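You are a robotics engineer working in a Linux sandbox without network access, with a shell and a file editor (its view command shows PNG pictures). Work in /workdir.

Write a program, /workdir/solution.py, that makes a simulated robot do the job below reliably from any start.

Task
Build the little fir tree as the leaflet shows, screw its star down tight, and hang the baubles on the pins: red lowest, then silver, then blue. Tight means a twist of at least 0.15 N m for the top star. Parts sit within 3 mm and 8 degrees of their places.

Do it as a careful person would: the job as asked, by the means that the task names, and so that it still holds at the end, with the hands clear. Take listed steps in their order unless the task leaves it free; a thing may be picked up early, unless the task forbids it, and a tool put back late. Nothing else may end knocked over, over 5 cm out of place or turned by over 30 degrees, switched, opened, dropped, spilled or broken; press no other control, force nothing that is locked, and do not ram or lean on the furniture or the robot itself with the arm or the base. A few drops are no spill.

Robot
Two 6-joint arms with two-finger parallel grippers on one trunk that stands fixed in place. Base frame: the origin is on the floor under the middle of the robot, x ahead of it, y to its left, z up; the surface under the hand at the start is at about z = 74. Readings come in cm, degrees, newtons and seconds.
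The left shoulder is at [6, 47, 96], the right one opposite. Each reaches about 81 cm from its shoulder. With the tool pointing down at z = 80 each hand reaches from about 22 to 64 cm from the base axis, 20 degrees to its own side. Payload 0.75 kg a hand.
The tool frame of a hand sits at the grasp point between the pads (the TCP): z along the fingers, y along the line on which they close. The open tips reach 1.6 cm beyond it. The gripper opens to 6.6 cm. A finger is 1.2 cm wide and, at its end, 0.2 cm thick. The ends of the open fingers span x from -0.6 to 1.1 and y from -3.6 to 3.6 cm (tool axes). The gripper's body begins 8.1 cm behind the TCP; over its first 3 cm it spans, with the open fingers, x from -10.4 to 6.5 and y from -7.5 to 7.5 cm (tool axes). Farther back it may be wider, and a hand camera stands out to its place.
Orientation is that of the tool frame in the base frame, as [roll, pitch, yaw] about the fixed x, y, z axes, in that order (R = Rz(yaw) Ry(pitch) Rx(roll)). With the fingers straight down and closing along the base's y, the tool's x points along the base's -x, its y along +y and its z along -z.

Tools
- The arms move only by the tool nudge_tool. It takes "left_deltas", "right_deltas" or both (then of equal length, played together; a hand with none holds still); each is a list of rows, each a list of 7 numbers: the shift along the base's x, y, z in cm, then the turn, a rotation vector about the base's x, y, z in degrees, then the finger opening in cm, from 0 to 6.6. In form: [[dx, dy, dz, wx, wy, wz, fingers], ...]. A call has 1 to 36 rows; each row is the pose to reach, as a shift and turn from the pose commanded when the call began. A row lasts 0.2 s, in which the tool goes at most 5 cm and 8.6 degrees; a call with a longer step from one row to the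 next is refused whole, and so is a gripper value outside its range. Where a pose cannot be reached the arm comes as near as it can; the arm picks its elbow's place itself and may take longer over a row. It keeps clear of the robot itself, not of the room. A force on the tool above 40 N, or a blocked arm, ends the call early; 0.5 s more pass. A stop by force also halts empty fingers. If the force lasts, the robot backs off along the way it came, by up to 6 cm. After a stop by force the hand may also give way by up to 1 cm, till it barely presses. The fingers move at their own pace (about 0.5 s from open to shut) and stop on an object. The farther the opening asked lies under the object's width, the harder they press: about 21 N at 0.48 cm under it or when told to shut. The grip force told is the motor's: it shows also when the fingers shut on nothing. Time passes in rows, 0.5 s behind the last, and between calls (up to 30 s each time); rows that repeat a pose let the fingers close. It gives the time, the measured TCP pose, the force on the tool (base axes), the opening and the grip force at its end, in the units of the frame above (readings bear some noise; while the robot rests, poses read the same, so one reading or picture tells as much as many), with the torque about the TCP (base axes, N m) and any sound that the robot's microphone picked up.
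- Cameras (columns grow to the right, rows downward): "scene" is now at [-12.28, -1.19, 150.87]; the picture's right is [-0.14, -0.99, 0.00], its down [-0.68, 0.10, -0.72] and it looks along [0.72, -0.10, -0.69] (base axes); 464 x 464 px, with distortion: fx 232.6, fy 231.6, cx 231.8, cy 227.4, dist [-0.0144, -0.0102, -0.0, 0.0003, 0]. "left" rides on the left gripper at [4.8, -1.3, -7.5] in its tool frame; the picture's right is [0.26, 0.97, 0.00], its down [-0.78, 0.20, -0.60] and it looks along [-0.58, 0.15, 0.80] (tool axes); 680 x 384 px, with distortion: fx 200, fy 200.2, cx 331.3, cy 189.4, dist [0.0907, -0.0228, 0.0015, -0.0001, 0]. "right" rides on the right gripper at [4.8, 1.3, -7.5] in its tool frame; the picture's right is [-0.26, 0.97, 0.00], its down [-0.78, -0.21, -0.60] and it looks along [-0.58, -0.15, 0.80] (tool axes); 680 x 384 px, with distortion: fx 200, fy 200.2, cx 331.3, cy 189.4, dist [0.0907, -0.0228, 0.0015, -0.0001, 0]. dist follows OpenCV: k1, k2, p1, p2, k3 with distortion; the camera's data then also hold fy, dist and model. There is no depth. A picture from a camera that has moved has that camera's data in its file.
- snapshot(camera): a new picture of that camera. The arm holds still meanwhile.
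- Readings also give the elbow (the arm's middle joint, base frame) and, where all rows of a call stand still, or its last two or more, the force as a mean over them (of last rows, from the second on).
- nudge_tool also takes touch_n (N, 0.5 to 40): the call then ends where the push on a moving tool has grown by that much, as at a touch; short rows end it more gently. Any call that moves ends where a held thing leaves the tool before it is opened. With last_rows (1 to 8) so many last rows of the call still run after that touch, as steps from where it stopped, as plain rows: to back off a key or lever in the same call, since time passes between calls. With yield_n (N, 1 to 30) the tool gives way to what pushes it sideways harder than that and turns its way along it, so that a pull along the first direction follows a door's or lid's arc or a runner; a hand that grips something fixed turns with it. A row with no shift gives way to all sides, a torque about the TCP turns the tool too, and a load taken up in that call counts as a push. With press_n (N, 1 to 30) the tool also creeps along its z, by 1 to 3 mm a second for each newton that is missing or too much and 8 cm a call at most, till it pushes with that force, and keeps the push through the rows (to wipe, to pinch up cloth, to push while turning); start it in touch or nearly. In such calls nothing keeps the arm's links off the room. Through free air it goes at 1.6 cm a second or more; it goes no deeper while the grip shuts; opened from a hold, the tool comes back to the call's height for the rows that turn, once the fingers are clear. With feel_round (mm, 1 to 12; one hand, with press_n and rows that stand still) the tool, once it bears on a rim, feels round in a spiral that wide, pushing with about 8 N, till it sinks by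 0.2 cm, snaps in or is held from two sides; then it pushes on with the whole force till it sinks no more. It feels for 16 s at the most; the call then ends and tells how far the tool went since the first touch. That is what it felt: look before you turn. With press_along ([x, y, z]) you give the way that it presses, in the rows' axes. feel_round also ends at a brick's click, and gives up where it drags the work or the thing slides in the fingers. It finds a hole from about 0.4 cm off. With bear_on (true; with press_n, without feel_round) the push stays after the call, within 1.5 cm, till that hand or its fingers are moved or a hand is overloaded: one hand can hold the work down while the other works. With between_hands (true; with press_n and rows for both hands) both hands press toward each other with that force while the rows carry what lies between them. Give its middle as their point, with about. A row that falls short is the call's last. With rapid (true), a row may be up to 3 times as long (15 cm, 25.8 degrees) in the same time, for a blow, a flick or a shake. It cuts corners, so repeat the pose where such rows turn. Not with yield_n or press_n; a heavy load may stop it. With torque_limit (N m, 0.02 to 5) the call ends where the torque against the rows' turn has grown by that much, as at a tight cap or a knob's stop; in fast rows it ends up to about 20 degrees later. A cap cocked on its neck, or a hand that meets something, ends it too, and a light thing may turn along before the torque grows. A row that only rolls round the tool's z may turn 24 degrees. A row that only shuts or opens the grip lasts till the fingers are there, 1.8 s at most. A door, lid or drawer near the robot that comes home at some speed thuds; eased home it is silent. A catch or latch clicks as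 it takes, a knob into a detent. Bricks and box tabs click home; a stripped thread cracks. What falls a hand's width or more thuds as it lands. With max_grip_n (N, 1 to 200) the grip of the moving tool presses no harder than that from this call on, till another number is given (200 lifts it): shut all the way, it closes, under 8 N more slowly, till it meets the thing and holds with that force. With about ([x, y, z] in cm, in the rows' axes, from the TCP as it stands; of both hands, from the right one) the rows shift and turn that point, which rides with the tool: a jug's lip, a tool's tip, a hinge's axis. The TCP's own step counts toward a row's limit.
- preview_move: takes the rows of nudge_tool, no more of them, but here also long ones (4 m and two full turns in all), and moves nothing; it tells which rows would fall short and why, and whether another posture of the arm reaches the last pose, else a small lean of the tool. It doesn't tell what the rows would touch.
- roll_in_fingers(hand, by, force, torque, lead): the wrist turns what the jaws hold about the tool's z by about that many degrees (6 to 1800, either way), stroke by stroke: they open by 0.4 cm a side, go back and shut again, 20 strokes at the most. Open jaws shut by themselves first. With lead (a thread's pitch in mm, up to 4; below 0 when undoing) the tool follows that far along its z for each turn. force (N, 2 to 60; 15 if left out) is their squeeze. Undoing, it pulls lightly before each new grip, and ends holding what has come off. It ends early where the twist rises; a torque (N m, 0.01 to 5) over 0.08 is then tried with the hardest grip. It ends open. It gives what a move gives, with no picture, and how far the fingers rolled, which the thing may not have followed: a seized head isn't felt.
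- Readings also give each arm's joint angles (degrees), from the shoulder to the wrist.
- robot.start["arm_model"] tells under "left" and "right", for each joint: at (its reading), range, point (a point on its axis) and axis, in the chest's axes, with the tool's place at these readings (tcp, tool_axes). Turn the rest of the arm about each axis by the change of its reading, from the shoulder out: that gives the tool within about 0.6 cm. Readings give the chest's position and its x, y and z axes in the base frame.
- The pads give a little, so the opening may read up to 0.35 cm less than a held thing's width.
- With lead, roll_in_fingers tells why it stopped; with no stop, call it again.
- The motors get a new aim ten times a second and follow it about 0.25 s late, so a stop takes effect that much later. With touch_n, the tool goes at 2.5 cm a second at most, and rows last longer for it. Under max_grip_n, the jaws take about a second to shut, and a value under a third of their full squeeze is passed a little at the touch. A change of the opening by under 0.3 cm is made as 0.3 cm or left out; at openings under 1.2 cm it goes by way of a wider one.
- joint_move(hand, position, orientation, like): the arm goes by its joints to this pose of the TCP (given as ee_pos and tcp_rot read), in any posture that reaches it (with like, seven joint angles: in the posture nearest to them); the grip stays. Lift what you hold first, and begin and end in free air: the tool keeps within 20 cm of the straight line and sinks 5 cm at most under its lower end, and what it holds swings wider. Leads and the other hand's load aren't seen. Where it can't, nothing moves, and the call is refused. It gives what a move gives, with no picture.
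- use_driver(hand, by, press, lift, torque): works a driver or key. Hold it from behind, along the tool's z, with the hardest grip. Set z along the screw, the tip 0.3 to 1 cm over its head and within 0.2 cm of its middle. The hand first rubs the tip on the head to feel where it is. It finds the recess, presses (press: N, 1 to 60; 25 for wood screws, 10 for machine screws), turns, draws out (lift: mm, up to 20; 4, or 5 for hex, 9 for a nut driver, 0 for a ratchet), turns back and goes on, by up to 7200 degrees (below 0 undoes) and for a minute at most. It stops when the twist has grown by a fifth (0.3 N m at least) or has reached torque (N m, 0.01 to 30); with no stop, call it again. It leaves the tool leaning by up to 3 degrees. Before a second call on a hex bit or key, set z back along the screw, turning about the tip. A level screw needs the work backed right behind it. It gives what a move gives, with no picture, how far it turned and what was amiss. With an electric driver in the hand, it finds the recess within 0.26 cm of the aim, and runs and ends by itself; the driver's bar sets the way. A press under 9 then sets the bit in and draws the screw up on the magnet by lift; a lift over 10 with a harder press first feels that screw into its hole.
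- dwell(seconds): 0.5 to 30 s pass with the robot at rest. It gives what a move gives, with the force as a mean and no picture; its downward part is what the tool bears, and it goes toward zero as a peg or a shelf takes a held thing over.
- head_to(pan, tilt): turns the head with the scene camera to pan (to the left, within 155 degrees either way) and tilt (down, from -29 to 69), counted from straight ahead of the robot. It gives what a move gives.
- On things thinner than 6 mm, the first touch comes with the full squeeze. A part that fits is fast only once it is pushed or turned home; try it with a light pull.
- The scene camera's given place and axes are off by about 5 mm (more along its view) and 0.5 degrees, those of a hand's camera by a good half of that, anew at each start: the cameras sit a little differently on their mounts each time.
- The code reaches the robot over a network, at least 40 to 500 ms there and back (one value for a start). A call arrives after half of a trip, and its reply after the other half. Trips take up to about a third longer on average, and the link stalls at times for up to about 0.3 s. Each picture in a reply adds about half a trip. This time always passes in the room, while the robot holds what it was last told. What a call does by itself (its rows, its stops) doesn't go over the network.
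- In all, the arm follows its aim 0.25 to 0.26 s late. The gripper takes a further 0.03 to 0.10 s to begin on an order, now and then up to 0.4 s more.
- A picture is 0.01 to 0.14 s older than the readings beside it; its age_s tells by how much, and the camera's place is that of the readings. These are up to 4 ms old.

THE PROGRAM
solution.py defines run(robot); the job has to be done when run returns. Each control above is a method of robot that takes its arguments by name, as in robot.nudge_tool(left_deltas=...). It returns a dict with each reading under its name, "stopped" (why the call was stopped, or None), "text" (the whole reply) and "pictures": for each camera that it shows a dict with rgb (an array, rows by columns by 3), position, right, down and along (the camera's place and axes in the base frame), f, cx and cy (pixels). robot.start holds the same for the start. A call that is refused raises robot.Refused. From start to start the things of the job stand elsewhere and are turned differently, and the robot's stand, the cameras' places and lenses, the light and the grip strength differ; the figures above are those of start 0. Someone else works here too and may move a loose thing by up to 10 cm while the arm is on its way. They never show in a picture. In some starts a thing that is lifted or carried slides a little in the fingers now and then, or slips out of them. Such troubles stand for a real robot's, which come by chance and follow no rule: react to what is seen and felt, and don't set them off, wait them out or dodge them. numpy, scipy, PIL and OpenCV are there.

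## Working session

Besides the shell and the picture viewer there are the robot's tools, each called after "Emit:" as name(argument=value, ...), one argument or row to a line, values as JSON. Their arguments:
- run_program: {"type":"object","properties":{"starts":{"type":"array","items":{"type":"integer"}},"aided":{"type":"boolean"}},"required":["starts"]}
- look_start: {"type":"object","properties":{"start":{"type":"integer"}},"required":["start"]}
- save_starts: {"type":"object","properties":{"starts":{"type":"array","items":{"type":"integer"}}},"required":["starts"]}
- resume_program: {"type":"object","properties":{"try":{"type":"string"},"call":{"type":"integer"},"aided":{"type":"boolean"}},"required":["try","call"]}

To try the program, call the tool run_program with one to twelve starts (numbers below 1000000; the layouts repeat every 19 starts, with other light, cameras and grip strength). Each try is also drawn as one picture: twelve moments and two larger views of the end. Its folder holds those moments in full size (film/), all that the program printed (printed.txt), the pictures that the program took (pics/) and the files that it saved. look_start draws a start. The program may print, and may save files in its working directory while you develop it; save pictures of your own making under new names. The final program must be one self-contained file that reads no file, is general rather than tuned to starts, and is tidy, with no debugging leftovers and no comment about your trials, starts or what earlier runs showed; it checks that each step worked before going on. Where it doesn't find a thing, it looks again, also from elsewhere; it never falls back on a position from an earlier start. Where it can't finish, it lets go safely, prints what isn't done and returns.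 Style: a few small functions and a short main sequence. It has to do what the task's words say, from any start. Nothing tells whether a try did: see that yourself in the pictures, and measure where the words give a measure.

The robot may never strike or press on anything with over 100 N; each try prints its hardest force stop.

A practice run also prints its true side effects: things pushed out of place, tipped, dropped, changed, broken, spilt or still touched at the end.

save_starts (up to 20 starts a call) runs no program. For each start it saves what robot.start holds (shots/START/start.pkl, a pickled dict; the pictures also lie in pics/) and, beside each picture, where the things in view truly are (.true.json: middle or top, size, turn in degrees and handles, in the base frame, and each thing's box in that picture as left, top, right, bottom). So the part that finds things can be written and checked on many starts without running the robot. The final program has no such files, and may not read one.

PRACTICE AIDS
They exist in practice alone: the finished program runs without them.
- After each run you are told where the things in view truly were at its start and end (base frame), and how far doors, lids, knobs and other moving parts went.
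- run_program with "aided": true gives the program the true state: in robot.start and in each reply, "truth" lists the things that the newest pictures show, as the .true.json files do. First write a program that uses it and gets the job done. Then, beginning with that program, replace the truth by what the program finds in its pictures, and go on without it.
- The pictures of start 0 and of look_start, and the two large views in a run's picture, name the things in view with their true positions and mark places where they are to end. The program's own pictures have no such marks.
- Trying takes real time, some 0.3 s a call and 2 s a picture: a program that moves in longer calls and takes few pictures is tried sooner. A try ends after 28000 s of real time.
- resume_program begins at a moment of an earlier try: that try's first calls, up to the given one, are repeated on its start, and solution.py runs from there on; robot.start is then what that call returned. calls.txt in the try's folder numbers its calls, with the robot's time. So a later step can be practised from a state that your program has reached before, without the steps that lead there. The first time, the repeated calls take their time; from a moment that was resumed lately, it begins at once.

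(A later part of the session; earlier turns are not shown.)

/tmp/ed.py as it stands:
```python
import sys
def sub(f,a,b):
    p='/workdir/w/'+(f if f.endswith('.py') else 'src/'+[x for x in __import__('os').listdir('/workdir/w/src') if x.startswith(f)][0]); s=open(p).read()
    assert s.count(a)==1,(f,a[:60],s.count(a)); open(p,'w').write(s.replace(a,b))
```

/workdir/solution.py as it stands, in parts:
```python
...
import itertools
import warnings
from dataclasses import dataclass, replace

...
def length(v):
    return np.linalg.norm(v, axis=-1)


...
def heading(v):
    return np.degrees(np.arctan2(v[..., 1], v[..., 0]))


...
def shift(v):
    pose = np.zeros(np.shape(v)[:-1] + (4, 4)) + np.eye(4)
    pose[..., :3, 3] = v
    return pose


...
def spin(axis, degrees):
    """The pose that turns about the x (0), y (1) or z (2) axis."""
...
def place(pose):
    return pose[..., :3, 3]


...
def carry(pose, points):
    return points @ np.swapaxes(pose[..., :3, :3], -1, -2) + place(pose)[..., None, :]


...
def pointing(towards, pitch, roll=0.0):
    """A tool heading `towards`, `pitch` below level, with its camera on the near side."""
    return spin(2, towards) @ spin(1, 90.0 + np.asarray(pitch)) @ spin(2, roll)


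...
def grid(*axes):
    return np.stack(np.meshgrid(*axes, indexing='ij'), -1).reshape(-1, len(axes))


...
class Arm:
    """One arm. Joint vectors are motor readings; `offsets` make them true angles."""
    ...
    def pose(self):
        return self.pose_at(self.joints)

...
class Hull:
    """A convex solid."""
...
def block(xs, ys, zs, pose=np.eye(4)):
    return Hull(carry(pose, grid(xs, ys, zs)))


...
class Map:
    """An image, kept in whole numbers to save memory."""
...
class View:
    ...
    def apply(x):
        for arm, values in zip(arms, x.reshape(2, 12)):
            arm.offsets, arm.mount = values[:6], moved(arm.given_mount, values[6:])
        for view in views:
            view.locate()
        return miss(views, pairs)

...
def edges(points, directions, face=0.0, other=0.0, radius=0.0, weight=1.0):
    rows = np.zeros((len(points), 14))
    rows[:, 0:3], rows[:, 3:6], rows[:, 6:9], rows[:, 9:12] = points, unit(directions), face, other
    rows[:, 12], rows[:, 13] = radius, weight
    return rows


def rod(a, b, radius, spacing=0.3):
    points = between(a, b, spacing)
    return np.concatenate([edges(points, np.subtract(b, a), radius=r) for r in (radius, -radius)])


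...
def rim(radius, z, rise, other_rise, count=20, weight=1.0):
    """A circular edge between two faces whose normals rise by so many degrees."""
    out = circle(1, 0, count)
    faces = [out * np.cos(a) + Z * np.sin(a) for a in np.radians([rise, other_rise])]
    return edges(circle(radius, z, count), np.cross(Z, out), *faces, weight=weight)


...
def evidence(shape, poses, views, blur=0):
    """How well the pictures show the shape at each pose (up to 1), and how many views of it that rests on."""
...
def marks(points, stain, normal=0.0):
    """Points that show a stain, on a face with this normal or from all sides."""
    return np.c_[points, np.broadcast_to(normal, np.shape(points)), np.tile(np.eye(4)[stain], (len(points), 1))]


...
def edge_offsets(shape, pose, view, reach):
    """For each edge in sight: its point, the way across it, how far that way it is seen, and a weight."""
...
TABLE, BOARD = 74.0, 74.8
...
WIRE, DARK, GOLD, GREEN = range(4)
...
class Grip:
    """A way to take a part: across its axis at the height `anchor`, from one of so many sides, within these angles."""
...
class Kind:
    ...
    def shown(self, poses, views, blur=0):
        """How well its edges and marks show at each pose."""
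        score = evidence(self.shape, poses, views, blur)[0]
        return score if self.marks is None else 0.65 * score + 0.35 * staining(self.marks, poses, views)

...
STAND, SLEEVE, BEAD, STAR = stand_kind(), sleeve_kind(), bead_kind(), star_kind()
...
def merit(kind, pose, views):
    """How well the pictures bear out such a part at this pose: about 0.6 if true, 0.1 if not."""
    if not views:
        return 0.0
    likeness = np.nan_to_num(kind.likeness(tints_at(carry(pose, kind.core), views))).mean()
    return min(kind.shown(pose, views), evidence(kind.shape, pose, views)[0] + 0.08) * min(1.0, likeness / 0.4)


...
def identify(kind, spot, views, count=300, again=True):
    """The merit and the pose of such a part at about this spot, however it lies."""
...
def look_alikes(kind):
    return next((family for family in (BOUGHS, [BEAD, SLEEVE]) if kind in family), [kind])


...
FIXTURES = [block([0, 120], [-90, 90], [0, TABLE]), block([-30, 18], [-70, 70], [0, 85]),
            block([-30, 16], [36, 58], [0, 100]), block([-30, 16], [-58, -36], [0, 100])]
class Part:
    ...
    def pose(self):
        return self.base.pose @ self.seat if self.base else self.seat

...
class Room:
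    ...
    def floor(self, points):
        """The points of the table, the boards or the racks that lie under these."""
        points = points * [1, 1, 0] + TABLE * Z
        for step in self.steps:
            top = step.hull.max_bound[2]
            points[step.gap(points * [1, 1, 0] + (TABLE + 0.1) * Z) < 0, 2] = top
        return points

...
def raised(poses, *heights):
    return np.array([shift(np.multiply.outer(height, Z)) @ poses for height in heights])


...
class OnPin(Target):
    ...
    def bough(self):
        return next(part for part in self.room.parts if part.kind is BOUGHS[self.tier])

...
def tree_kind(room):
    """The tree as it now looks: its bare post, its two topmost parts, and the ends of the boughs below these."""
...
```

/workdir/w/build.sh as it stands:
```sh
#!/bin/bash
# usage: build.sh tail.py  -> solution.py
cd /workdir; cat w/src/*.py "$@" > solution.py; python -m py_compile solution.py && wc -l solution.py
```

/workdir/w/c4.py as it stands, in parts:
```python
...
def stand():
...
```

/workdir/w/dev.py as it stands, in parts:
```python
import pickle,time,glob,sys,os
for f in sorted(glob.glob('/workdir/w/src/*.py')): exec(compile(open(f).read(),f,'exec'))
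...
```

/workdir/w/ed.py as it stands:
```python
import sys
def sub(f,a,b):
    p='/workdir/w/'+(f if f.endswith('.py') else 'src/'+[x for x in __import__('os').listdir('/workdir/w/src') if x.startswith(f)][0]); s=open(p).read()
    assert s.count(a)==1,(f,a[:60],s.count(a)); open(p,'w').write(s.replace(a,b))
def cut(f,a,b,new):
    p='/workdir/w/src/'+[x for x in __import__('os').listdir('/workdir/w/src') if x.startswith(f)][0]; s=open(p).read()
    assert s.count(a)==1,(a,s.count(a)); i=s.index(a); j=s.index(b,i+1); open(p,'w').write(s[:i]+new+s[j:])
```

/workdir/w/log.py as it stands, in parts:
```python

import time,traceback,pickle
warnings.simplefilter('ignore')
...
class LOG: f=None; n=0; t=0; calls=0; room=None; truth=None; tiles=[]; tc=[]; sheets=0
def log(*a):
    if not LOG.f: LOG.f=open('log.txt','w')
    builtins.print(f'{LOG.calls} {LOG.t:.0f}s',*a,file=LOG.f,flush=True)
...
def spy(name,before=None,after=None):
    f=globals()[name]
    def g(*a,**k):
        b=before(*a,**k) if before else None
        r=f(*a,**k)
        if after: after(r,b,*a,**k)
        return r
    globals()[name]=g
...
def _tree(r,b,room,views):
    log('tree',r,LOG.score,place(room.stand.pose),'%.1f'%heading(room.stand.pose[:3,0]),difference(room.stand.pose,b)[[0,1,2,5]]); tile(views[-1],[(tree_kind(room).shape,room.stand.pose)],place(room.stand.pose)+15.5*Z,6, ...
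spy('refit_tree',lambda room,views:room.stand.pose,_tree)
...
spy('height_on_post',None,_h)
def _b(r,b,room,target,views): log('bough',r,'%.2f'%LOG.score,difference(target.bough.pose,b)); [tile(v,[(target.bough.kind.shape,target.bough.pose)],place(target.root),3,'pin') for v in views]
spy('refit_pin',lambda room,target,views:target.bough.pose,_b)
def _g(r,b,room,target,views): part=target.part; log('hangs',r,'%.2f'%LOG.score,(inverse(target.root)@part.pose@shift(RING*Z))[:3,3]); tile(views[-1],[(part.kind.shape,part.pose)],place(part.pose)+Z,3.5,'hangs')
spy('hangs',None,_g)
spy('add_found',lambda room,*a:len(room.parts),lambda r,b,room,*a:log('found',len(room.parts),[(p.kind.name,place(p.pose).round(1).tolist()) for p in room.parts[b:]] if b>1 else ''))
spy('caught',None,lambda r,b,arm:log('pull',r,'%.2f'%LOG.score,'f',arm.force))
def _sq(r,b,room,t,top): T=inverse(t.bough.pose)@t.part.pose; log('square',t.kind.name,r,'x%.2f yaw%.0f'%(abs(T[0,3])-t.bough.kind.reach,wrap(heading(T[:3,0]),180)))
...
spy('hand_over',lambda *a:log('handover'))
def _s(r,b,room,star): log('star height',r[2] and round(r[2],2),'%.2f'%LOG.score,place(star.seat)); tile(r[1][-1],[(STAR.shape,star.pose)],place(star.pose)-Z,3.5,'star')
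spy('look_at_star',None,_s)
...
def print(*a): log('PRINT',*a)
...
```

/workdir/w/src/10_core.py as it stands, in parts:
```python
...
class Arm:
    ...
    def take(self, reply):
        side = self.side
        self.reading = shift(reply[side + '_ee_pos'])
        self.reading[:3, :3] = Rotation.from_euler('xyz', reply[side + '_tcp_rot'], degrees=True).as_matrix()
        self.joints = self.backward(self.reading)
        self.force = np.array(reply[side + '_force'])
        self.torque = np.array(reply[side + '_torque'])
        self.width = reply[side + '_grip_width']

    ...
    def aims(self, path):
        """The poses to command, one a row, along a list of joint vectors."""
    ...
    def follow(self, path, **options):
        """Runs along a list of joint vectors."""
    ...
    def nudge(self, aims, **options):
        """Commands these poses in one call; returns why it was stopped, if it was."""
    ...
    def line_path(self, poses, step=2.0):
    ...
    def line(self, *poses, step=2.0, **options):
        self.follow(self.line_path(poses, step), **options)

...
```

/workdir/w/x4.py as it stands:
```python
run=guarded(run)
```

```bash
cd /workdir; grep -E "square|PRINT" runs/032_start62/log.txt | cut -c1-100; sed -n 75,200p w/src/20_view.py; cat w/src/30_shapes.py w/src/50_world.py
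```

```text
971 2453s square blue bauble True x0.28 yaw-1
975 2466s square blue bauble False x0.06 yaw-8
979 2475s square blue bauble False x0.20 yaw-17
979 2475s PRINT a blue bauble hangs askew
1001 2546s square blue bauble False x0.11 yaw6
1005 2554s square blue bauble True x0.12 yaw6
1010 2572s square blue bauble True x0.17 yaw-1
1015 2585s square red bauble True x0.12 yaw-0
1019 2595s square silver bauble True x0.12 yaw-2
1024 2612s square silver bauble False x0.06 yaw-12
1028 2623s square silver bauble True x0.03 yaw0
1032 2632s square red bauble True x0.10 yaw-0
            hidden = False
            for lens, opening, body in self.hands:
                eye, ways = place(lens), rays @ lens[:3, :3].T
                for side in ([1, 1, 1], [1, -1, 1]):
                    hidden = hidden | FINGER.crossed(eye * side - opening / 2 * Y, ways * side, margin=0.12)
                for hull in body:
                    hidden = hidden | hull.crossed(eye, ways, margin=0.3)
            self.maps['clear'] = cv2.resize(np.uint8(~hidden).reshape(-1, (width + 3) // 4), (width, height))
        return self.maps['clear']

    def sees(self, points):
        return Map(self.clear).at(self.project(points)) > 0

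    @property
    def smooth(self):
        gains = self.arm.gains if self.arm else 1
        return np.minimum(cv2.GaussianBlur(np.float32(self.rgb), (0, 0), 0.6) * gains, 255)

    @property
    def colours(self):
        """The smoothed picture, with a fourth channel that is 1 where the fingers don't hide it."""
        if 'colours' not in self.maps:
            self.maps['colours'] = Map(np.dstack([self.smooth, self.clear]), np.uint16, 250)
        return self.maps['colours']

    @property
    def stains(self):
        """From 0 to 1: thin gold, dark spots, plain gold and green; the fifth channel marks clear pixels."""
        if 'stains' not in self.maps:
            logs = np.log(self.smooth + 8)
            yellow, dark = logs[..., 1] - logs[..., 2], -logs[..., 0]
            wire = cv2.morphologyEx(yellow, cv2.MORPH_TOPHAT, np.ones((9, 9))) / 0.16 - 0.25
            hole = cv2.morphologyEx(dark, cv2.MORPH_TOPHAT, np.ones((35, 35))) / 0.4 - 0.3
            green = np.minimum(yellow, logs[..., 1] + dark) / 0.1 - 0.2
            stains = np.dstack([wire, hole, yellow / 0.3 - 1.3, green]).clip(0, 1)
            self.maps['stains'] = Map(np.dstack([cv2.GaussianBlur(stains, (0, 0), 0.8), self.clear]), np.uint8, 250)
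        return self.maps['stains']

    def edge_map(self, blur):
        """Edge strength as 1 plus a vector at twice the edge normal's angle; the third channel marks clear pixels."""
        if blur not in self.maps:
            rgb = cv2.GaussianBlur(np.float32(self.rgb), (0, 0), 0.8)
            level = cv2.blur(rgb.mean(2), (5, 5)) + 25
            dx, dy = (cv2.Sobel(rgb, -1, k, 1 - k) / 8 for k in (1, 0))
            xx, xy, yy = ((a * b).sum(2) for a, b in ((dx, dx), (dx, dy), (dy, dy)))
            field = np.dstack([xx - yy, 2 * xy]) * (self.clear / (xx + yy + (0.05 * level) ** 2))[..., None]
            self.maps[blur] = Map(np.dstack([1 + (cv2.GaussianBlur(field, (0, 0), blur) if blur else field), self.clear]), np.uint8, 125)
        return self.maps[blur]


# ------------------------------------------------------------- calibration

def match_features(views):
    """Pairs of sightings of one spot: two view numbers and two rays each."""
    sift = cv2.SIFT_create(1500, contrastThreshold=0.01, enable_precise_upscale=True)
    found = []
    for view in views:
        grey = cv2.cvtColor(view.rgb, cv2.COLOR_RGB2GRAY)
        spots, codes = sift.detectAndCompute(grey, view.clear.astype(np.uint8))
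        codes = np.sqrt(codes / codes.sum(1, keepdims=True))
        found.append((view.rays(np.array([spot.pt for spot in spots])), codes))
    pairs = []
    for i, j in itertools.combinations(range(len(views)), 2):
        (rays_i, codes_i), (rays_j, codes_j) = found[i], found[j]
        gap = 1 - codes_i @ codes_j.T
        best, two = gap.argmin(1), np.partition(gap, 1, axis=1)[:, :2]
        keep = (two[:, 0] < 0.6 * two[:, 1]) & (gap.argmin(0)[best] == np.arange(len(best)))
        if keep.sum() >= 8:
            pairs.append(np.c_[np.tile([i, j], (keep.sum(), 1)), rays_i[keep], rays_j[best[keep]]])
    return np.concatenate(pairs)


def sight_lines(views, pairs):
    poses = np.array([view.pose for view in views])
    first, second = poses[pairs[:, 0].astype(int)], poses[pairs[:, 1].astype(int)]
    return (place(first), np.einsum('nij,nj->ni', first[:, :3, :3], pairs[:, 2:5]),
            place(second), np.einsum('nij,nj->ni', second[:, :3, :3], pairs[:, 5:8]))


def miss(views, pairs):
    """By how many degrees each pair's lines of sight miss one another."""
    eye_a, a, eye_b, b = sight_lines(views, pairs)
    across_a, across_b = np.cross(eye_b - eye_a, a), np.cross(eye_b - eye_a, b)
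    return np.degrees((across_a * b).sum(1) / np.hypot(length(across_a), length(across_b)))


def calibrate(arms, views):
    """Finds the joint offsets and camera mounts that make the pictures agree."""
    pairs = match_features(views)
    spread = np.tile([1.5, 0.7, 0.7, 3, 3, 3] + [0.3] * 6, 2)

    def apply(x):
        for arm, values in zip(arms, x.reshape(2, 12)):
            arm.offsets, arm.mount = values[:6], moved(arm.given_mount, values[6:])
        for view in views:
            view.locate()
        return miss(views, pairs)

    x = np.zeros(24)
    for scale in np.geomspace(3, 0.1, 10).tolist() + [0.1] * 6:
        errors = apply(x)
        slopes = np.array([(apply(x + step) - errors) / 0.01 for step in 0.01 * np.eye(24)]).T
        weights = 1 / (1 + (errors / scale) ** 2) ** 2 / 0.3 ** 2
        x = x - np.linalg.solve(slopes.T @ (slopes * weights[:, None]) + np.diag(spread ** -2),
                                slopes.T @ (weights * errors) + x / spread ** 2)
    return pairs[np.abs(apply(x)) < 0.2]


# ------------------------------------------------------------------ shapes
# A shape is a list of edge samples. A row holds a point, the edge's direction, the
# normals of the two faces that meet there, a radius (for round bodies) and a weight.
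# A round body's edge shows from all sides, unless its "normals" are made by `shadowed`.

def edges(points, directions, face=0.0, other=0.0, radius=0.0, weight=1.0):
    rows = np.zeros((len(points), 14))
    rows[:, 0:3], rows[:, 3:6], rows[:, 6:9], rows[:, 9:12] = points, unit(directions), face, other
    rows[:, 12], rows[:, 13] = radius, weight
    return rows


def rod(a, b, radius, spacing=0.3):
    points = between(a, b, spacing)
    return np.concatenate([edges(points, np.subtract(b, a), radius=r) for r in (radius, -radius)])


def ball(radius, count=40):
    return edges(np.zeros((count, 3)), directions(count), radius=radius)


def directions(count):
    """Evenly spread unit vectors."""
    k = np.arange(count)
    z = 1 - (2 * k + 1) / count
    return np.c_[np.sqrt(1 - z * z) * np.cos(2.39996 * k), np.sqrt(1 - z * z) * np.sin(2.39996 * k), z]


def rim(radius, z, rise, other_rise, count=20, weight=1.0):
    """A circular edge between two faces whose normals rise by so many degrees."""
    out = circle(1, 0, count)
    faces = [out * np.cos(a) + Z * np.sin(a) for a in np.radians([rise, other_rise])]
    return edges(circle(radius, z, count), np.cross(Z, out), *faces, weight=weight)


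def contour(corners, z, up, spacing, walls=True, weight=1.0):
    """The edges of a level face, given anticlockwise; `up` is 1 or -1."""
    corners = np.c_[corners, np.full(len(corners), z)]
    sides = zip(corners, np.roll(corners, -1, 0))
    return np.concatenate([edges(between(a, b, spacing), b - a, up * Z, unit(np.cross(b - a, Z)) if walls else up * Z,
                                 weight=weight) for a, b in sides])


def slab(corners, low, high, spacing):
    return np.r_[contour(corners, high, 1, spacing), contour(corners, low, -1, spacing)]


def posed(shape, pose):
    vectors = shape[:, 3:12].reshape(-1, 3) @ pose[:3, :3].T
    return np.c_[carry(pose, shape[:, :3]), vectors.reshape(-1, 9), shape[:, 12:]]


def shadowed(points, radius):
    """Vectors whose product with the way to the eye is under -1 where a ball at the origin hides these points."""
    return points / np.sqrt(length(points) ** 2 - radius ** 2)[:, None]


def mirrored(half):
    """A full outline from its first quarter."""
    right = np.r_[np.array(half) * [1, -1], np.array(half)[::-1]]
    return np.r_[right, -right]


def outline(shape, poses, eye):
    """Where the edges show from `eye`: points, directions across and along them, and weights."""
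    sight = unit(carry(inverse(poses), eye[None]) - shape[:, :3])
    facing = np.maximum((sight * shape[:, 6:9]).sum(-1), (sight * shape[:, 9:12]).sum(-1))
    weights = shape[:, 13] * (facing > np.where(shape[:, 12], -1, 0.05))
    across = unit(np.cross(shape[:, 3:6], sight))
    axes = np.swapaxes(poses[..., :3, :3], -1, -2)
    points = carry(poses, shape[:, :3] + shape[:, 12:13] * across)
    return points, across @ axes, np.cross(sight, across) @ axes, weights


def evidence(shape, poses, views, blur=0):
    """How well the pictures show the shape at each pose (up to 1), and how many views of it that rests on."""
    total, count = 0.0, 0.0
    for view in views:
        points, _, along, weights = outline(shape, poses, view.eye)
        pixels = view.project(points)
        run = unit(view.project(points + 0.05 * along) - pixels)
        found = view.edge_map(blur).at(pixels) - np.float32([1, 1, 0])
        weights = weights * found[..., 2] * np.minimum(1, 20 / length(points - view.eye)) ** 2
        match = found[..., 0] * (run[..., 1] ** 2 - run[..., 0] ** 2) - found[..., 1] * 2 * run[..., 0] * run[..., 1]
        total, count = total + (weights * match).sum(-1), count + weights.sum(-1)
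    whole = 0.6 * shape[:, 13].sum()
    return total / (count + 0.4 * whole), count / whole


def best_of(shape, poses, views, blur):
    poses = poses.reshape(-1, 4, 4)
    scores = [evidence(shape, piece, views, blur)[0] for piece in np.array_split(poses, len(poses) // 500 + 1)]
    return poses[np.concatenate(scores).argmax()]


def marks(points, stain, normal=0.0):
    """Points that show a stain, on a face with this normal or from all sides."""
    return np.c_[points, np.broadcast_to(normal, np.shape(points)), np.tile(np.eye(4)[stain], (len(points), 1))]


def staining(spots, poses, views, doubt=0.1):
    """How much of the marks the pictures show at each pose, from 0 to 1; `doubt` counts against hidden ones."""
    total, count = 0.0, 0.0
    for view in views:
        points = carry(poses, spots[:, :3])
        facing = (unit(carry(inverse(poses), view.eye[None]) - spots[:, :3]) * spots[:, 3:6]).sum(-1)
        found = view.stains.at(view.project(points))
        weights = (facing > np.where(length(spots[:, 3:6]) == 1, 0.25, -1)) * found[..., 4] * np.minimum(1, 20 / length(points - view.eye)) ** 2
        total, count = total + (weights * (found[..., :4] * spots[:, 6:]).sum(-1)).mean(-1), count + weights.mean(-1)
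    return (total + 0.05) / (count + doubt)


def edge_offsets(shape, pose, view, reach):
    """For each edge in sight: its point, the way across it, how far that way it is seen, and a weight."""
    points, across, along, weights = outline(shape, pose, view.eye)
    pixel = length(points - view.eye) / view.focal[0]
    steps = np.maximum(reach, 1.8 * pixel)[:, None] * np.linspace(-1.5, 1.5, 25)
    probes = points[:, None] + steps[..., None] * across[:, None]
    colours = view.colours.at(view.project(probes + np.multiply.outer([-1, 0, 1], pixel[:, None] * along)[:, :, None])).mean(0)
    slope = length(colours[:, 2:, :3] - colours[:, :-2, :3]) * (colours[:, 2:, 3] * colours[:, :-2, 3] > 0.99)
    slope *= (pixel / (steps[:, 2] - steps[:, 0]))[:, None] / (colours[:, 10:15, :3].mean((1, 2))[:, None] + 25)
    inner = slope[:, 1:-1]
    peaks = (inner > slope[:, :-2]) & (inner >= slope[:, 2:]) & (slope[:, :-2] * slope[:, 2:] > 0)
    merit = peaks * inner / (inner + 0.06) * np.exp(-np.linspace(-1.25, 1.25, 21) ** 2)
    row, best = np.arange(len(points)), merit.argmax(1)
    before, top, after = (slope[row, best + k] for k in range(3))
    fine = 0.5 * (after - before) / np.maximum(2 * top - before - after, 1e-6)
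    offsets = steps[row, best + 2] + fine * (steps[:, 1] - steps[:, 0])
    weights = weights * merit[row, best] ** 2 / pixel ** 2
    keep = weights > 0
    return points[keep], across[keep], offsets[keep], weights[keep]


def fit(shape, pose, views, spread=(1, 1, 1, 30, 30, 30), reach=0.5, rounds=10):
    """Moves the pose until the shape's edges lie on those in the pictures, within about `spread` of the guess."""
    guess, stiffness = pose, np.asarray(spread, float) ** -2.0
    for tolerance in np.geomspace(reach, 0.08, rounds):
        points, across, offsets, weights = map(np.concatenate, zip(*[edge_offsets(shape, pose, view, tolerance) for view in views]))
        slopes = np.c_[across, np.radians(np.cross(points - place(pose), across))]
        strain, step = difference(pose, guess), np.zeros(6)
        for scale in (1.0, 0.5, 0.35):
            trust = 0.2 * weights / (1 + ((offsets - slopes @ step) / (scale * tolerance)) ** 2)
            step = np.linalg.solve(slopes.T @ (slopes * trust[:, None]) + np.diag(stiffness),
                                   slopes.T @ (trust * offsets) - stiffness * strain)
        pose = moved(pose, step)
    return pose




# ---------------------------------------------------------------- the room

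FIXTURES = [block([0, 120], [-90, 90], [0, TABLE]), block([-30, 18], [-70, 70], [0, 85]),
            block([-30, 16], [36, 58], [0, 100]), block([-30, 16], [-58, -36], [0, 100])]


class Part:
    """A thing of the job. Its `seat` is its pose on its `base`: the stand, an arm, or None for the room."""

    def __init__(self, kind, pose):
        self.kind, self.base, self.seat, self.lay = kind, None, pose, pose

    @property
    def pose(self):
        return self.base.pose @ self.seat if self.base else self.seat

    def put(self, pose, base=None):
        self.base, self.seat = base, inverse(base.pose) @ pose if base else pose
        self.lay = self.lay if base else pose

    @property
    def balls(self):
        return carry_balls(self.pose, self.kind.balls)


class Room:
    """The arms and all that is known of what lies around them."""

    def __init__(self, robot):
        self.robot, self.arms = robot, [Arm(robot, 'left'), Arm(robot, 'right')]
        self.arms[0].partner, self.arms[1].partner = self.arms[::-1]
        self.parts, self.stand, self.steps, self.front, self.mistaken = [], None, [], 24.0, []
        self.keep_out, self.stacked, self.spot = np.zeros((0, 4)), [], None
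        self.solids = list(FIXTURES)

    def on(self, base):
        return [part for part in self.parts if part.base is base and part is not self.stand]

    def held(self):
        return next((part for arm in self.arms for part in self.on(arm)), None)

    def stand_astray(self):
        """Tells whether the stand has left the spot where it was set for the work."""
        return length(place(self.stand.pose) - self.spot) > 2.5

    def nearest(self, point):
        """The loose parts, the nearest to the point first."""
        return sorted(self.on(None), key=lambda part: length(place(part.pose) - point))

    def floor(self, points):
        """The points of the table, the boards or the racks that lie under these."""
        points = points * [1, 1, 0] + TABLE * Z
        for step in self.steps:
            top = step.hull.max_bound[2]
            points[step.gap(points * [1, 1, 0] + (TABLE + 0.1) * Z) < 0, 2] = top
        return points

    def floor_near(self, point, span):
        points = grid(np.arange(self.front - 1, 78, 0.5), np.arange(-56, 56, 0.5), [0])
        points = self.floor(points[(length((points - point)[:, :2]) < span) & (length((points - place(self.stand.pose))[:, :2]) > 6)])
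        return points[np.min([solid.gap(points + Z) for solid in self.solids], 0) > 0]

    def obstacles(self, arm=None, skip=()):
        """Balls for the parts and, for an arm that is to move, for the other arm."""
        balls = [self.keep_out] + [part.balls for part in self.parts if part not in skip and (part.base or 0) is not arm]
        if arm:
            balls.append(arm.partner.balls(arm.partner.pose))
        return np.concatenate(balls)

    def clearance(self, balls, obstacles):
        solids = [(solid.gap(balls[..., :3]) - balls[..., 3]).min(-1) for solid in self.solids + self.steps]
        return np.min(solids + [ball_gap(balls, obstacles)], 0)

    def load(self, arm):
        """Balls for what the hand holds, in its own frame."""
        return np.concatenate([np.zeros((0, 4))] + [carry_balls(part.seat, part.kind.balls) for part in self.on(arm)])

    def gap(self, arm, poses, opening, obstacles, loaded=False):
        """How far the arm stays from everything with its tool at each of these poses."""
        points = carry(poses, hand_points(opening))
        low, high = points.min((0, 1)) - 5, points.max((0, 1)) + 5
        close = obstacles[((obstacles[:, :3] > low) & (obstacles[:, :3] < high)).all(1)]
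        gaps = [solid.gap(points).min(-1) for solid in self.solids + self.steps]
        if loaded and self.on(arm):
            gaps.append(self.clearance(carry_balls(poses, self.load(arm)), obstacles))
        return np.min(gaps + [hand_gap(poses, opening, close), self.clearance(arm.links(poses), obstacles)], 0)


def match_rectangle(mask, points, half, side=0):
    """Where a rectangle of this half size fills the mask best, with nothing before or beside it."""
    offsets, options = grid(np.arange(-30, 30.1, 0.5), np.arange(-30, 30.1, 0.5), [0]), []
    for yaw in range(-24, 25, 2):
        local = offsets @ spin(2, yaw)[:3, :3]
        outside = (np.abs(local[:, :2]) - half).max(1)
        kernel = np.where(outside < 0, 1.0, -1.0 * ((outside < 2) & (local[:, 0] < half[0])))
        score = cv2.filter2D(np.float32(mask), -1, kernel.reshape(121, 121), borderType=cv2.BORDER_CONSTANT).ravel()
        score[points[:, 1] * side < 0] = 0
        options.append((score.max(), upright(points[score.argmax()], yaw)))
    return max(options, key=lambda option: option[0])[1]


def map_furniture(room, views):
    """Finds the table's front edge, the boards and the leaflet, and levels the arms' frame on the boards."""
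    xs = np.arange(18, 82, 0.5)
    points = grid(xs, np.arange(-58, 58, 0.5), [BOARD])
    red, blue = tints_at(points, views).T.reshape(2, len(xs), -1)
    warmth = red - blue - np.nanpercentile((red - blue)[(xs > 30) & (xs < 58)], 20)
    edge = np.argmax((warmth < 0.25).mean(1) > 0.3)
    warmth[:edge + 1] = np.nan
    wood, paper = (warmth > 0.55) & (red < 0.5), (warmth > 0.17) & (warmth < 0.6) & (xs[:, None] > 52)
    outline_, boards = slab(mirrored([[14.95, 12.97]]), -0.78, -0.06, 1.5), []
    for side in (1, -1):
        pose = match_rectangle(wood, points, (15, 13), side)
        boards.append(fit(outline_, pose, nearest(views, place(pose), 10), reach=1.0))
    across, middle = unit(place(boards[0]) - place(boards[1])), np.mean(place(np.array(boards)), 0)
    up = unit(np.cross(np.cross(across, boards[0][:3, 2] + boards[1][:3, 2]), across))
    level = shift([*middle[:2], BOARD]) @ turn(np.degrees(np.cross(up, Z))) @ shift(-middle)
    for arm in room.arms:
        arm.level = level
    for view in views:
        view.locate()
    boards = [upright([*place(board)[:2], BOARD], heading(board[:3, 0])) for board in boards]
    room.front = xs[edge]
    room.steps = [block([-15, 15], [-13, 13], [-5, 0], board) for board in boards]
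    room.steps += [block([x - 1.5, x + 1.5], [-6, 10], [-5, 0.8], boards[1]) for x in (-10, -3.5)]
    leaflet = match_rectangle(paper, points, (2.6, 21)) @ shift(-3 * X)
    room.solids.append(Hull(carry(leaflet, np.r_[grid([0, 28], [-22, 22], [-5, 0]), grid([14.5, 28], [-22, 22], [27])])))
```

```bash
cd /workdir/w; export OMP_NUM_THREADS=1 OPENBLAS_NUM_THREADS=1; sed -i '/LOG\./d' src/*.py; python - <<'EOF'
from ed import *
sub('10','import warnings\n','')
sub('20','''    return pairs[np.abs(apply(x)) < 0.2]
''','''    apply(x)
''')
s=open('log.py').read()
s=s.replace('import time,traceback,pickle','import time,traceback,pickle,warnings')
s=s.replace("log('tree',r,LOG.score,","log('tree',r,'%.2f'%tree_kind(room).shown(room.stand.pose,views),")
s=s.replace("log('bough',r,'%.2f'%LOG.score,","log('bough',r,'%.2f'%evidence(target.bough.kind.shape[length(carry(target.bough.pose,target.bough.kind.shape[:,:3])-place(target.root))<5],target.bough.pose,views)[0],")
s=s.replace("log('hangs',r,'%.2f'%LOG.score,","log('hangs',r,'%.2f'%merit(part.kind,part.pose,views),")
s=s.replace("r[2] and round(r[2],2),'%.2f'%LOG.score,","r[2] and round(r[2],2),'%.2f'%STAR.shown(star.pose,r[1]),")
s=s.replace("""spy('caught',None,lambda r,b,arm:log('pull',r,'%.2f'%LOG.score,'f',arm.force))""","""_follow=Arm.follow
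def _fol(self,*a,**k):
    _follow(self,*a,**k); LOG.zs=(getattr(LOG,'zs',[])+[(self.pose[2,3],self.force)])[-3:]
Arm.follow=_fol
spy('caught',None,lambda r,b,arm:log('pull',r,'%.2f'%(LOG.zs[0][0]-LOG.zs[1][0]),'f',LOG.zs[1][1]-LOG.zs[0][1]))""")
assert 'LOG.score' not in s
open('log.py','w').write(s)
s=open('dev.py').read(); s=s.replace('import pickle,time,glob,sys,os','import pickle,time,glob,sys,os,warnings'); open('dev.py','w').write(s)
EOF
cd ..; w/build.sh; python - <<'EOF'
import ast,re,collections
src=open('/workdir/solution.py').read(); t=ast.parse(src)
words=collections.Counter(re.findall(r'[A-Za-z_]\w*',src))
for n in ast.walk(t):
    if isinstance(n,(ast.FunctionDef,ast.ClassDef)):
        if words[n.name]<2: print('unused def',n.name)
        if isinstance(n,ast.FunctionDef):
            names=collections.Counter(x.id for x in ast.walk(n) if isinstance(x,ast.Name) and isinstance(x.ctx,ast.Load))
            for a in n.args.args:
                if a.arg!='self' and not names[a.arg]: print('unused arg',n.name,a.arg)
            for x in ast.walk(n):
                if isinstance(x,ast.Name) and isinstance(x.ctx,ast.Store) and x.id!='_' and not names[x.id]: print('unused var',n.name,x.id)
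            if n.end_lineno-n.lineno>22: print('long',n.name,n.end_lineno-n.lineno)
for n in t.body:
    if isinstance(n,ast.Assign):
        for x in ast.walk(n.targets[0]):
            if isinstance(x,ast.Name) and words[x.id]<2: print('unused const',x.id)
attrs=collections.Counter(x.attr for x in ast.walk(t) if isinstance(x,ast.Attribute) and isinstance(x.ctx,ast.Load))
print('unread attrs',{x.attr for x in ast.walk(t) if isinstance(x,ast.Attribute) and isinstance(x.ctx,ast.Store) and not attrs[x.attr]})
print('lines>130',sum(len(l)>130 for l in src.split('\n')), max(map(len,src.split('\n'))))
EOF
grep -n "options" solution.py | head -20; grep -n "#" solution.py | grep -v "# ---"
```

```text
2182 solution.py
long census 23
long map_furniture 25
long stack 23
long start_star 23
unread attrs {'force'}
lines>130 14 152
228:    def follow(self, path, **options):
233:            stop = self.nudge(aims[first:first + 36], **options)
237:    def nudge(self, aims, **options):
240:        reply = self.robot.nudge_tool(**{self.side + '_deltas': rows}, **options)
273:    def line(self, *poses, step=2.0, **options):
274:        self.follow(self.line_path(poses, step), **options)
1062:    offsets, options = grid(np.arange(-30, 30.1, 0.5), np.arange(-30, 30.1, 0.5), [0]), []
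1069:        options.append((score.max(), upright(points[score.argmax()], yaw)))
1070:    return max(options, key=lambda option: option[0])[1]
1394:    q, obstacles, options = arm.solve(pose), room.obstacles(arm), []
1404:        options.append((min((gaps - needed).min(), slack.min() - min(slack[0] - 0.5, -3)), path))
1405:        if options[-1][0] >= 0:
1407:    return max(options, key=lambda option: option[0])
2044:    arm, start, options = nearer_arm(room, place(part.pose)), room.stand.pose, []
2049:        options.append((cost_of(plan_move, room, arm, part, target)[1] + 0.3 * (degrees > 0), degrees))
2050:        if options[-1][0] < 1.2:
2053:    return min(options)[1]
243:        for arm in self, self.partner:      # an arm at rest still creeps by millimetres
550:# A shape is a list of edge samples. A row holds a point, the edge's direction, the
551:# normals of the two faces that meet there, a radius (for round bodies) and a weight.
552:# A round body's edge shows from all sides, unless its "normals" are made by `shadowed`.
718:    dip: float = 0.0            # how much deeper the fingers go than planned, at the risk of a light touch
736:    tint: tuple                 # its colour as log(red / green), log(blue / green)
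737:    shape: np.ndarray           # its edges
738:    blob: np.ndarray            # edges that look alike however it lies
739:    core: np.ndarray            # points that show its colour
740:    balls: np.ndarray           # balls that cover it
741:    tilts: tuple                # the ways it may lie
742:    heights: tuple              # how high its origin may lie above the floor
744:    rise: float = 0.0           # how far it reaches below its origin when upright
746:    reach: float = 0.0          # a bough's half length
1102:# A way of doing something is made from a row of numbers between 0 and 1, and the search
1103:# keeps the row whose poses leave most room. Poses come as [step along the way, row, 4, 4].
1194:        self.part = self.arm = self.grasp = None    # what was let go there, by which arm, and from which grasp
1229:    WAY = np.array([[4, 0, 0], [2.2, 0, 0], [0.75, 0, 0], [0.7, 0, -0.25]])     # of the ring, counted from the pin's root
1473:    if by_plate and len(views) < 3:     # the hand's own camera sees it only edge-on
1840:                arm.grip(0, force=6)    # a light grip lets the part line up with the post
1901:TIGHT_TWIST = 0.21      # N m as read, which includes the wrist's own friction
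```

```bash
cd /workdir/w; export OMP_NUM_THREADS=1 OPENBLAS_NUM_THREADS=1; python - <<'EOF'
from ed import *
sub('10','def follow(self, path, **options):','def follow(self, path):')
sub('10','stop = self.nudge(aims[first:first + 36], **options)','stop = self.nudge(aims[first:first + 36])')
sub('10','''    def line(self, *poses, step=2.0, **options):
        self.follow(self.line_path(poses, step), **options)''','''    def line(self, *poses, step=2.0):
        self.follow(self.line_path(poses, step))''')
sub('10','''        self.force = np.array(reply[side + '_force'])
''','')
s=open('log.py').read()
s=s.replace("_follow=Arm.follow","""_take=Arm.take
def _tk(self,reply): _take(self,reply); self.force=np.array(reply[self.side+'_force'])
Arm.take=_tk
_follow=Arm.follow""")
open('log.py','w').write(s)
EOF
awk 'length>128{print FILENAME": "$0}' src/*.py
```

```text
src/10_core.py:         elbow = place(shift(self.shoulder) @ spin(2, -self.sign * q[..., 0]) @ spin(1, q[..., 1] + self.BEND) @ shift(self.UPPER * Z))
src/20_view.py:             self.maps[blur] = Map(np.dstack([1 + (cv2.GaussianBlur(field, (0, 0), blur) if blur else field), self.clear]), np.uint8, 125)
src/30_shapes.py:         weights = (facing > np.where(length(spots[:, 3:6]) == 1, 0.25, -1)) * found[..., 4] * np.minimum(1, 20 / length(points - view.eye)) ** 2
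src/30_shapes.py:         points, across, offsets, weights = map(np.concatenate, zip(*[edge_offsets(shape, pose, view, tolerance) for view in views]))
src/40_kinds.py:     return Kind(name, (-0.4, -0.22), shape, rim(0.52, 0.5, 90, 90, 16), circle(1, 0.3, 6), balls, (0, 18), (0.5, 0.9, 1.3, 1.7, 2.1),
src/40_kinds.py:     collar = np.r_[rim(1.2, 0, -90, 0, 24), rim(1.2, 1.2, 0, 45, 24, 0.6), rod(0.1 * Z, 1.1 * Z, 1.2), rim(0.31, 0, -90, -90, 10)]
src/40_kinds.py:     fitting = np.concatenate([rod(1.3 * Z, 1.6 * Z, 0.375, 0.15)] + [edges(ring, np.cross(X, spokes), radius=r) for r in (0.09, -0.09)])
src/45_find.py:             guesses.append(max(((*identify(other, spot, views), other) for other in look_alikes(kind)), key=lambda guess: guess[0]))
src/50_world.py:         points = self.floor(points[(length((points - point)[:, :2]) < span) & (length((points - place(self.stand.pose))[:, :2]) > 6)])
src/60_plans.py:         return raised(self.room.stand.pose @ self.seat @ turned, self.entry + 1.5, (self.entry + drop) / 2, drop), 0.25 * drop, 9
src/60_plans.py:         return raised(pose, 4, 0), length(tilt) / 60, np.minimum(apart / 2, length((spots - place(room.stand.pose))[:, :2]) - 16) - 9 * ~flat
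src/60_plans.py:         way = [upright(spots + share * (place(start) - spots), self.YAW + share * (heading(start[:3, 0]) - self.YAW)) for share in (0.75, 0.5, 0.25, 0)]
src/60_plans.py:         aims = shift(point) @ pointing(360 * u[:, 0], rise + 50 * u[:, 1] - 25, 360 * u[:, 2]) @ shift(-np.outer(distance * (1 + further), Z))
src/70_moves.py:             greens.append(marks(carry(part.seat, grid(reach * np.array([-0.7, -0.55, -0.4, 0.4, 0.55, 0.7]), [-0.9, 0.9], [0.4])), GREEN))
src/70_moves.py:     wide, close = grid(*2 * [np.linspace(-4.2, 4.2, 29)], [0]), grid(*2 * [np.linspace(-0.8, 0.8, 9)], np.linspace(-0.4, 0.4, 5))
src/70_moves.py:     poses = np.array([fit(shape, best_of(shape, shift(close) @ guess, views, 1), views, spread, reach=0.25) for guess in guesses])
src/80_job.py:     room.solids += [block([0, 120], [-90, 90], [0, TABLE + 6]), Hull(np.r_[grid([57, 99], [-45, 45], [TABLE]), grid([73, 99], [-45, 45], [102])])]
src/80_job.py:     """Finds the star on the tree with the nearer arm. Returns that arm, its views, and the star's height above its seat or None."""
```

```bash
cd /workdir/w; export OMP_NUM_THREADS=1 OPENBLAS_NUM_THREADS=1; python - <<'EOF'
from ed import *
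sub('10','''        elbow = place(shift(self.shoulder) @ spin(2, -self.sign * q[..., 0]) @ spin(1, q[..., 1] + self.BEND) @ shift(self.UPPER * Z))
''','''        waist = shift(self.shoulder) @ spin(2, -self.sign * q[..., 0])
        elbow = place(waist @ spin(1, q[..., 1] + self.BEND) @ shift(self.UPPER * Z))
''')
sub('20','''            self.maps[blur] = Map(np.dstack([1 + (cv2.GaussianBlur(field, (0, 0), blur) if blur else field), self.clear]), np.uint8, 125)
''','''            field = cv2.GaussianBlur(field, (0, 0), blur) if blur else field
            self.maps[blur] = Map(np.dstack([1 + field, self.clear]), np.uint8, 125)
''')
sub('30','''        weights = (facing > np.where(length(spots[:, 3:6]) == 1, 0.25, -1)) * found[..., 4] * np.minimum(1, 20 / length(points - view.eye)) ** 2
''','''        visible = (facing > np.where(length(spots[:, 3:6]) == 1, 0.25, -1)) * found[..., 4]
        weights = visible * np.minimum(1, 20 / length(points - view.eye)) ** 2
''')
sub('30','''        points, across, offsets, weights = map(np.concatenate, zip(*[edge_offsets(shape, pose, view, tolerance) for view in views]))
''','''        sightings = [edge_offsets(shape, pose, view, tolerance) for view in views]
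        points, across, offsets, weights = map(np.concatenate, zip(*sightings))
''')
sub('40','''balls, (0, 18), (0.5, 0.9, 1.3, 1.7, 2.1),
                Grip(3.0''','''balls, (0, 18),
                (0.5, 0.9, 1.3, 1.7, 2.1), Grip(3.0''')
sub('40','''rim(1.2, 1.2, 0, 45, 24, 0.6), rod(0.1 * Z''','''rim(1.2, 1.2, 0, 45, 24, 0.6),
                   rod(0.1 * Z''')
sub('40','''    fitting = np.concatenate([rod(1.3 * Z, 1.6 * Z, 0.375, 0.15)] + [edges(ring, np.cross(X, spokes), radius=r) for r in (0.09, -0.09)])
''','''    wire = [edges(ring, np.cross(X, spokes), radius=r) for r in (0.09, -0.09)]
    fitting = np.concatenate([rod(1.3 * Z, 1.6 * Z, 0.375, 0.15)] + wire)
''')
sub('45','''            guesses.append(max(((*identify(other, spot, views), other) for other in look_alikes(kind)), key=lambda guess: guess[0]))
''','''            readings = [(*identify(other, spot, views), other) for other in look_alikes(kind)]
            guesses.append(max(readings, key=lambda guess: guess[0]))
''')
sub('50','''        points = self.floor(points[(length((points - point)[:, :2]) < span) & (length((points - place(self.stand.pose))[:, :2]) > 6)])
''','''        beside_pot = length((points - place(self.stand.pose))[:, :2]) > 6
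        points = self.floor(points[beside_pot & (length((points - point)[:, :2]) < span)])
''')
sub('60','''        return raised(self.room.stand.pose @ self.seat @ turned, self.entry + 1.5, (self.entry + drop) / 2, drop), 0.25 * drop, 9
''','''        way = raised(self.room.stand.pose @ self.seat @ turned, self.entry + 1.5, (self.entry + drop) / 2, drop)
        return way, 0.25 * drop, 9
''')
sub('60','''        return raised(pose, 4, 0), length(tilt) / 60, np.minimum(apart / 2, length((spots - place(room.stand.pose))[:, :2]) - 16) - 9 * ~flat
''','''        bound = np.minimum(apart / 2, length((spots - place(room.stand.pose))[:, :2]) - 16) - 9 * ~flat
        return raised(pose, 4, 0), length(tilt) / 60, bound
''')
sub('60','''(heading(start[:3, 0]) - self.YAW)) for share in''','''(heading(start[:3, 0]) - self.YAW))
               for share in''')
sub('60','''        aims = shift(point) @ pointing(360 * u[:, 0], rise + 50 * u[:, 1] - 25, 360 * u[:, 2]) @ shift(-np.outer(distance * (1 + further), Z))
''','''        directed = shift(point) @ pointing(360 * u[:, 0], rise + 50 * u[:, 1] - 25, 360 * u[:, 2])
        aims = directed @ shift(-np.outer(distance * (1 + further), Z))
''')
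sub('70','''            greens.append(marks(carry(part.seat, grid(reach * np.array([-0.7, -0.55, -0.4, 0.4, 0.55, 0.7]), [-0.9, 0.9], [0.4])), GREEN))
''','''            spots = grid(reach * np.array([-0.7, -0.55, -0.4, 0.4, 0.55, 0.7]), [-0.9, 0.9], [0.4])
            greens.append(marks(carry(part.seat, spots), GREEN))
''')
sub('70','''    wide, close = grid(*2 * [np.linspace(-4.2, 4.2, 29)], [0]), grid(*2 * [np.linspace(-0.8, 0.8, 9)], np.linspace(-0.4, 0.4, 5))
''','''    wide = grid(*2 * [np.linspace(-4.2, 4.2, 29)], [0])
    close = grid(*2 * [np.linspace(-0.8, 0.8, 9)], np.linspace(-0.4, 0.4, 5))
''')
sub('70','''views, spread, reach=0.25) for guess in guesses])''','''views, spread, reach=0.25)
                      for guess in guesses])''')
sub('80','''    room.solids += [block([0, 120], [-90, 90], [0, TABLE + 6]), Hull(np.r_[grid([57, 99], [-45, 45], [TABLE]), grid([73, 99], [-45, 45], [102])])]
''','''    room.solids = FIXTURES + UNSURVEYED
''')
sub('50','''block([-30, 16], [-58, -36], [0, 100])]
''','''block([-30, 16], [-58, -36], [0, 100])]
UNSURVEYED = [block([0, 120], [-90, 90], [0, TABLE + 6]),      # wherever the parts and the leaflet may be
              Hull(np.r_[grid([57, 99], [-45, 45], [TABLE]), grid([73, 99], [-45, 45], [102])])]
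''')
sub('80','''"""Finds the star on the tree with the nearer arm. Returns that arm, its views, and the star's height above its seat or None."""''',
 '''"""Finds the star on the tree. Returns the arm that looked, its views, and the star's height above its seat or None."""''')
EOF
cd ..; w/build.sh; cp solution.py w/clean_033.py; python -c "import solution"; w/build.sh w/log.py w/x4.py; grep -n "def nudge_tool" -A32 w/sim.py | head -60; grep -n "def \|patch\|globals" w/sim.py
```

```text
2198 solution.py
2317 solution.py
15:    def nudge_tool(s,left_deltas=None,right_deltas=None,**k):
16-        side='left' if left_deltas else 'right'; rows=left_deltas or right_deltas; s.t+=.2*len(rows)+.8; s.r[side+'_grip_width']=rows[-1][6] or s.r[side+'_grip_width']-(1.3 if s.r[side+'_grip_width']!=getattr(s,'w'+side,0) else 0)
17-        if not rows[-1][6]: setattr(s,'w'+side,s.r[side+'_grip_width'])
18-        return s.set(side,moved(s.pose(side),rows[-1][:6]))
19-    def snapshot(s,camera):
20-        if camera=='scene': return ST
21-        a=LOG.room.arms[camera=='right']; p=dict(ST['pictures'][camera]); T=a.reading@a.given_mount; s.t+=.4
22-        p.update(position=place(T),right=T[:3,0],down=T[:3,1],along=T[:3,2]); return dict(s.r,pictures={camera:p})
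23-fit=lambda shape,pose,*a,**k:pose
24-settle=lambda kind,poses,*a:poses[0]
25-merit=lambda *a:.7
26-calibrate=lambda *a:0
27-Arm.command=lambda s,q,t:q
28-def map_furniture(room,views):
29-    k=known_room(room.robot,s); LOG.room=room; room.steps,room.solids,room.front=k.steps,k.solids,k.front; room.known=k.parts[1:]
30-def add_found(room,*a): room.parts[1:]=room.known
31-_ev=evidence
32-evidence=lambda shape,poses,views,blur=0:(_ev(shape,poses,views,blur)[0]*0+.7,1)
33-refit_tree=lambda *a:True
34-refit_held=lambda *a:True
35-tile=lambda *a:0
36-spot_pot=lambda room,f=spot_pot:place(room.stand.pose) if getattr(LOG,"steps",0) else f(room)
37-best_of=lambda shape,poses,*a:poses.reshape(-1,4,4)[length(poses.reshape(-1,4,4)-LOG.room.stand.pose).sum(-1).argmin()]
38-screw=lambda *a:0
39-refit_pin=lambda *a:True
40-LOG.score=0
41-search=lambda kind,pose,*a:pose
42-staining=lambda sp,poses,v:.7
43-find_ring=lambda k,p,v:p
44-run(Rob())
6:    def __init__(s): s.start=ST; s.r=dict(ST); s.r['stopped']=None; s.r['text']=''; s.T={}; s.t=0
7:    def pose(s,side):
10:    def set(s,side,T):
13:    def joint_move(s,hand,position,orientation,like):
15:    def nudge_tool(s,left_deltas=None,right_deltas=None,**k):
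19:    def snapshot(s,camera):
28:def map_furniture(room,views):
30:def add_found(room,*a): room.parts[1:]=room.known
```

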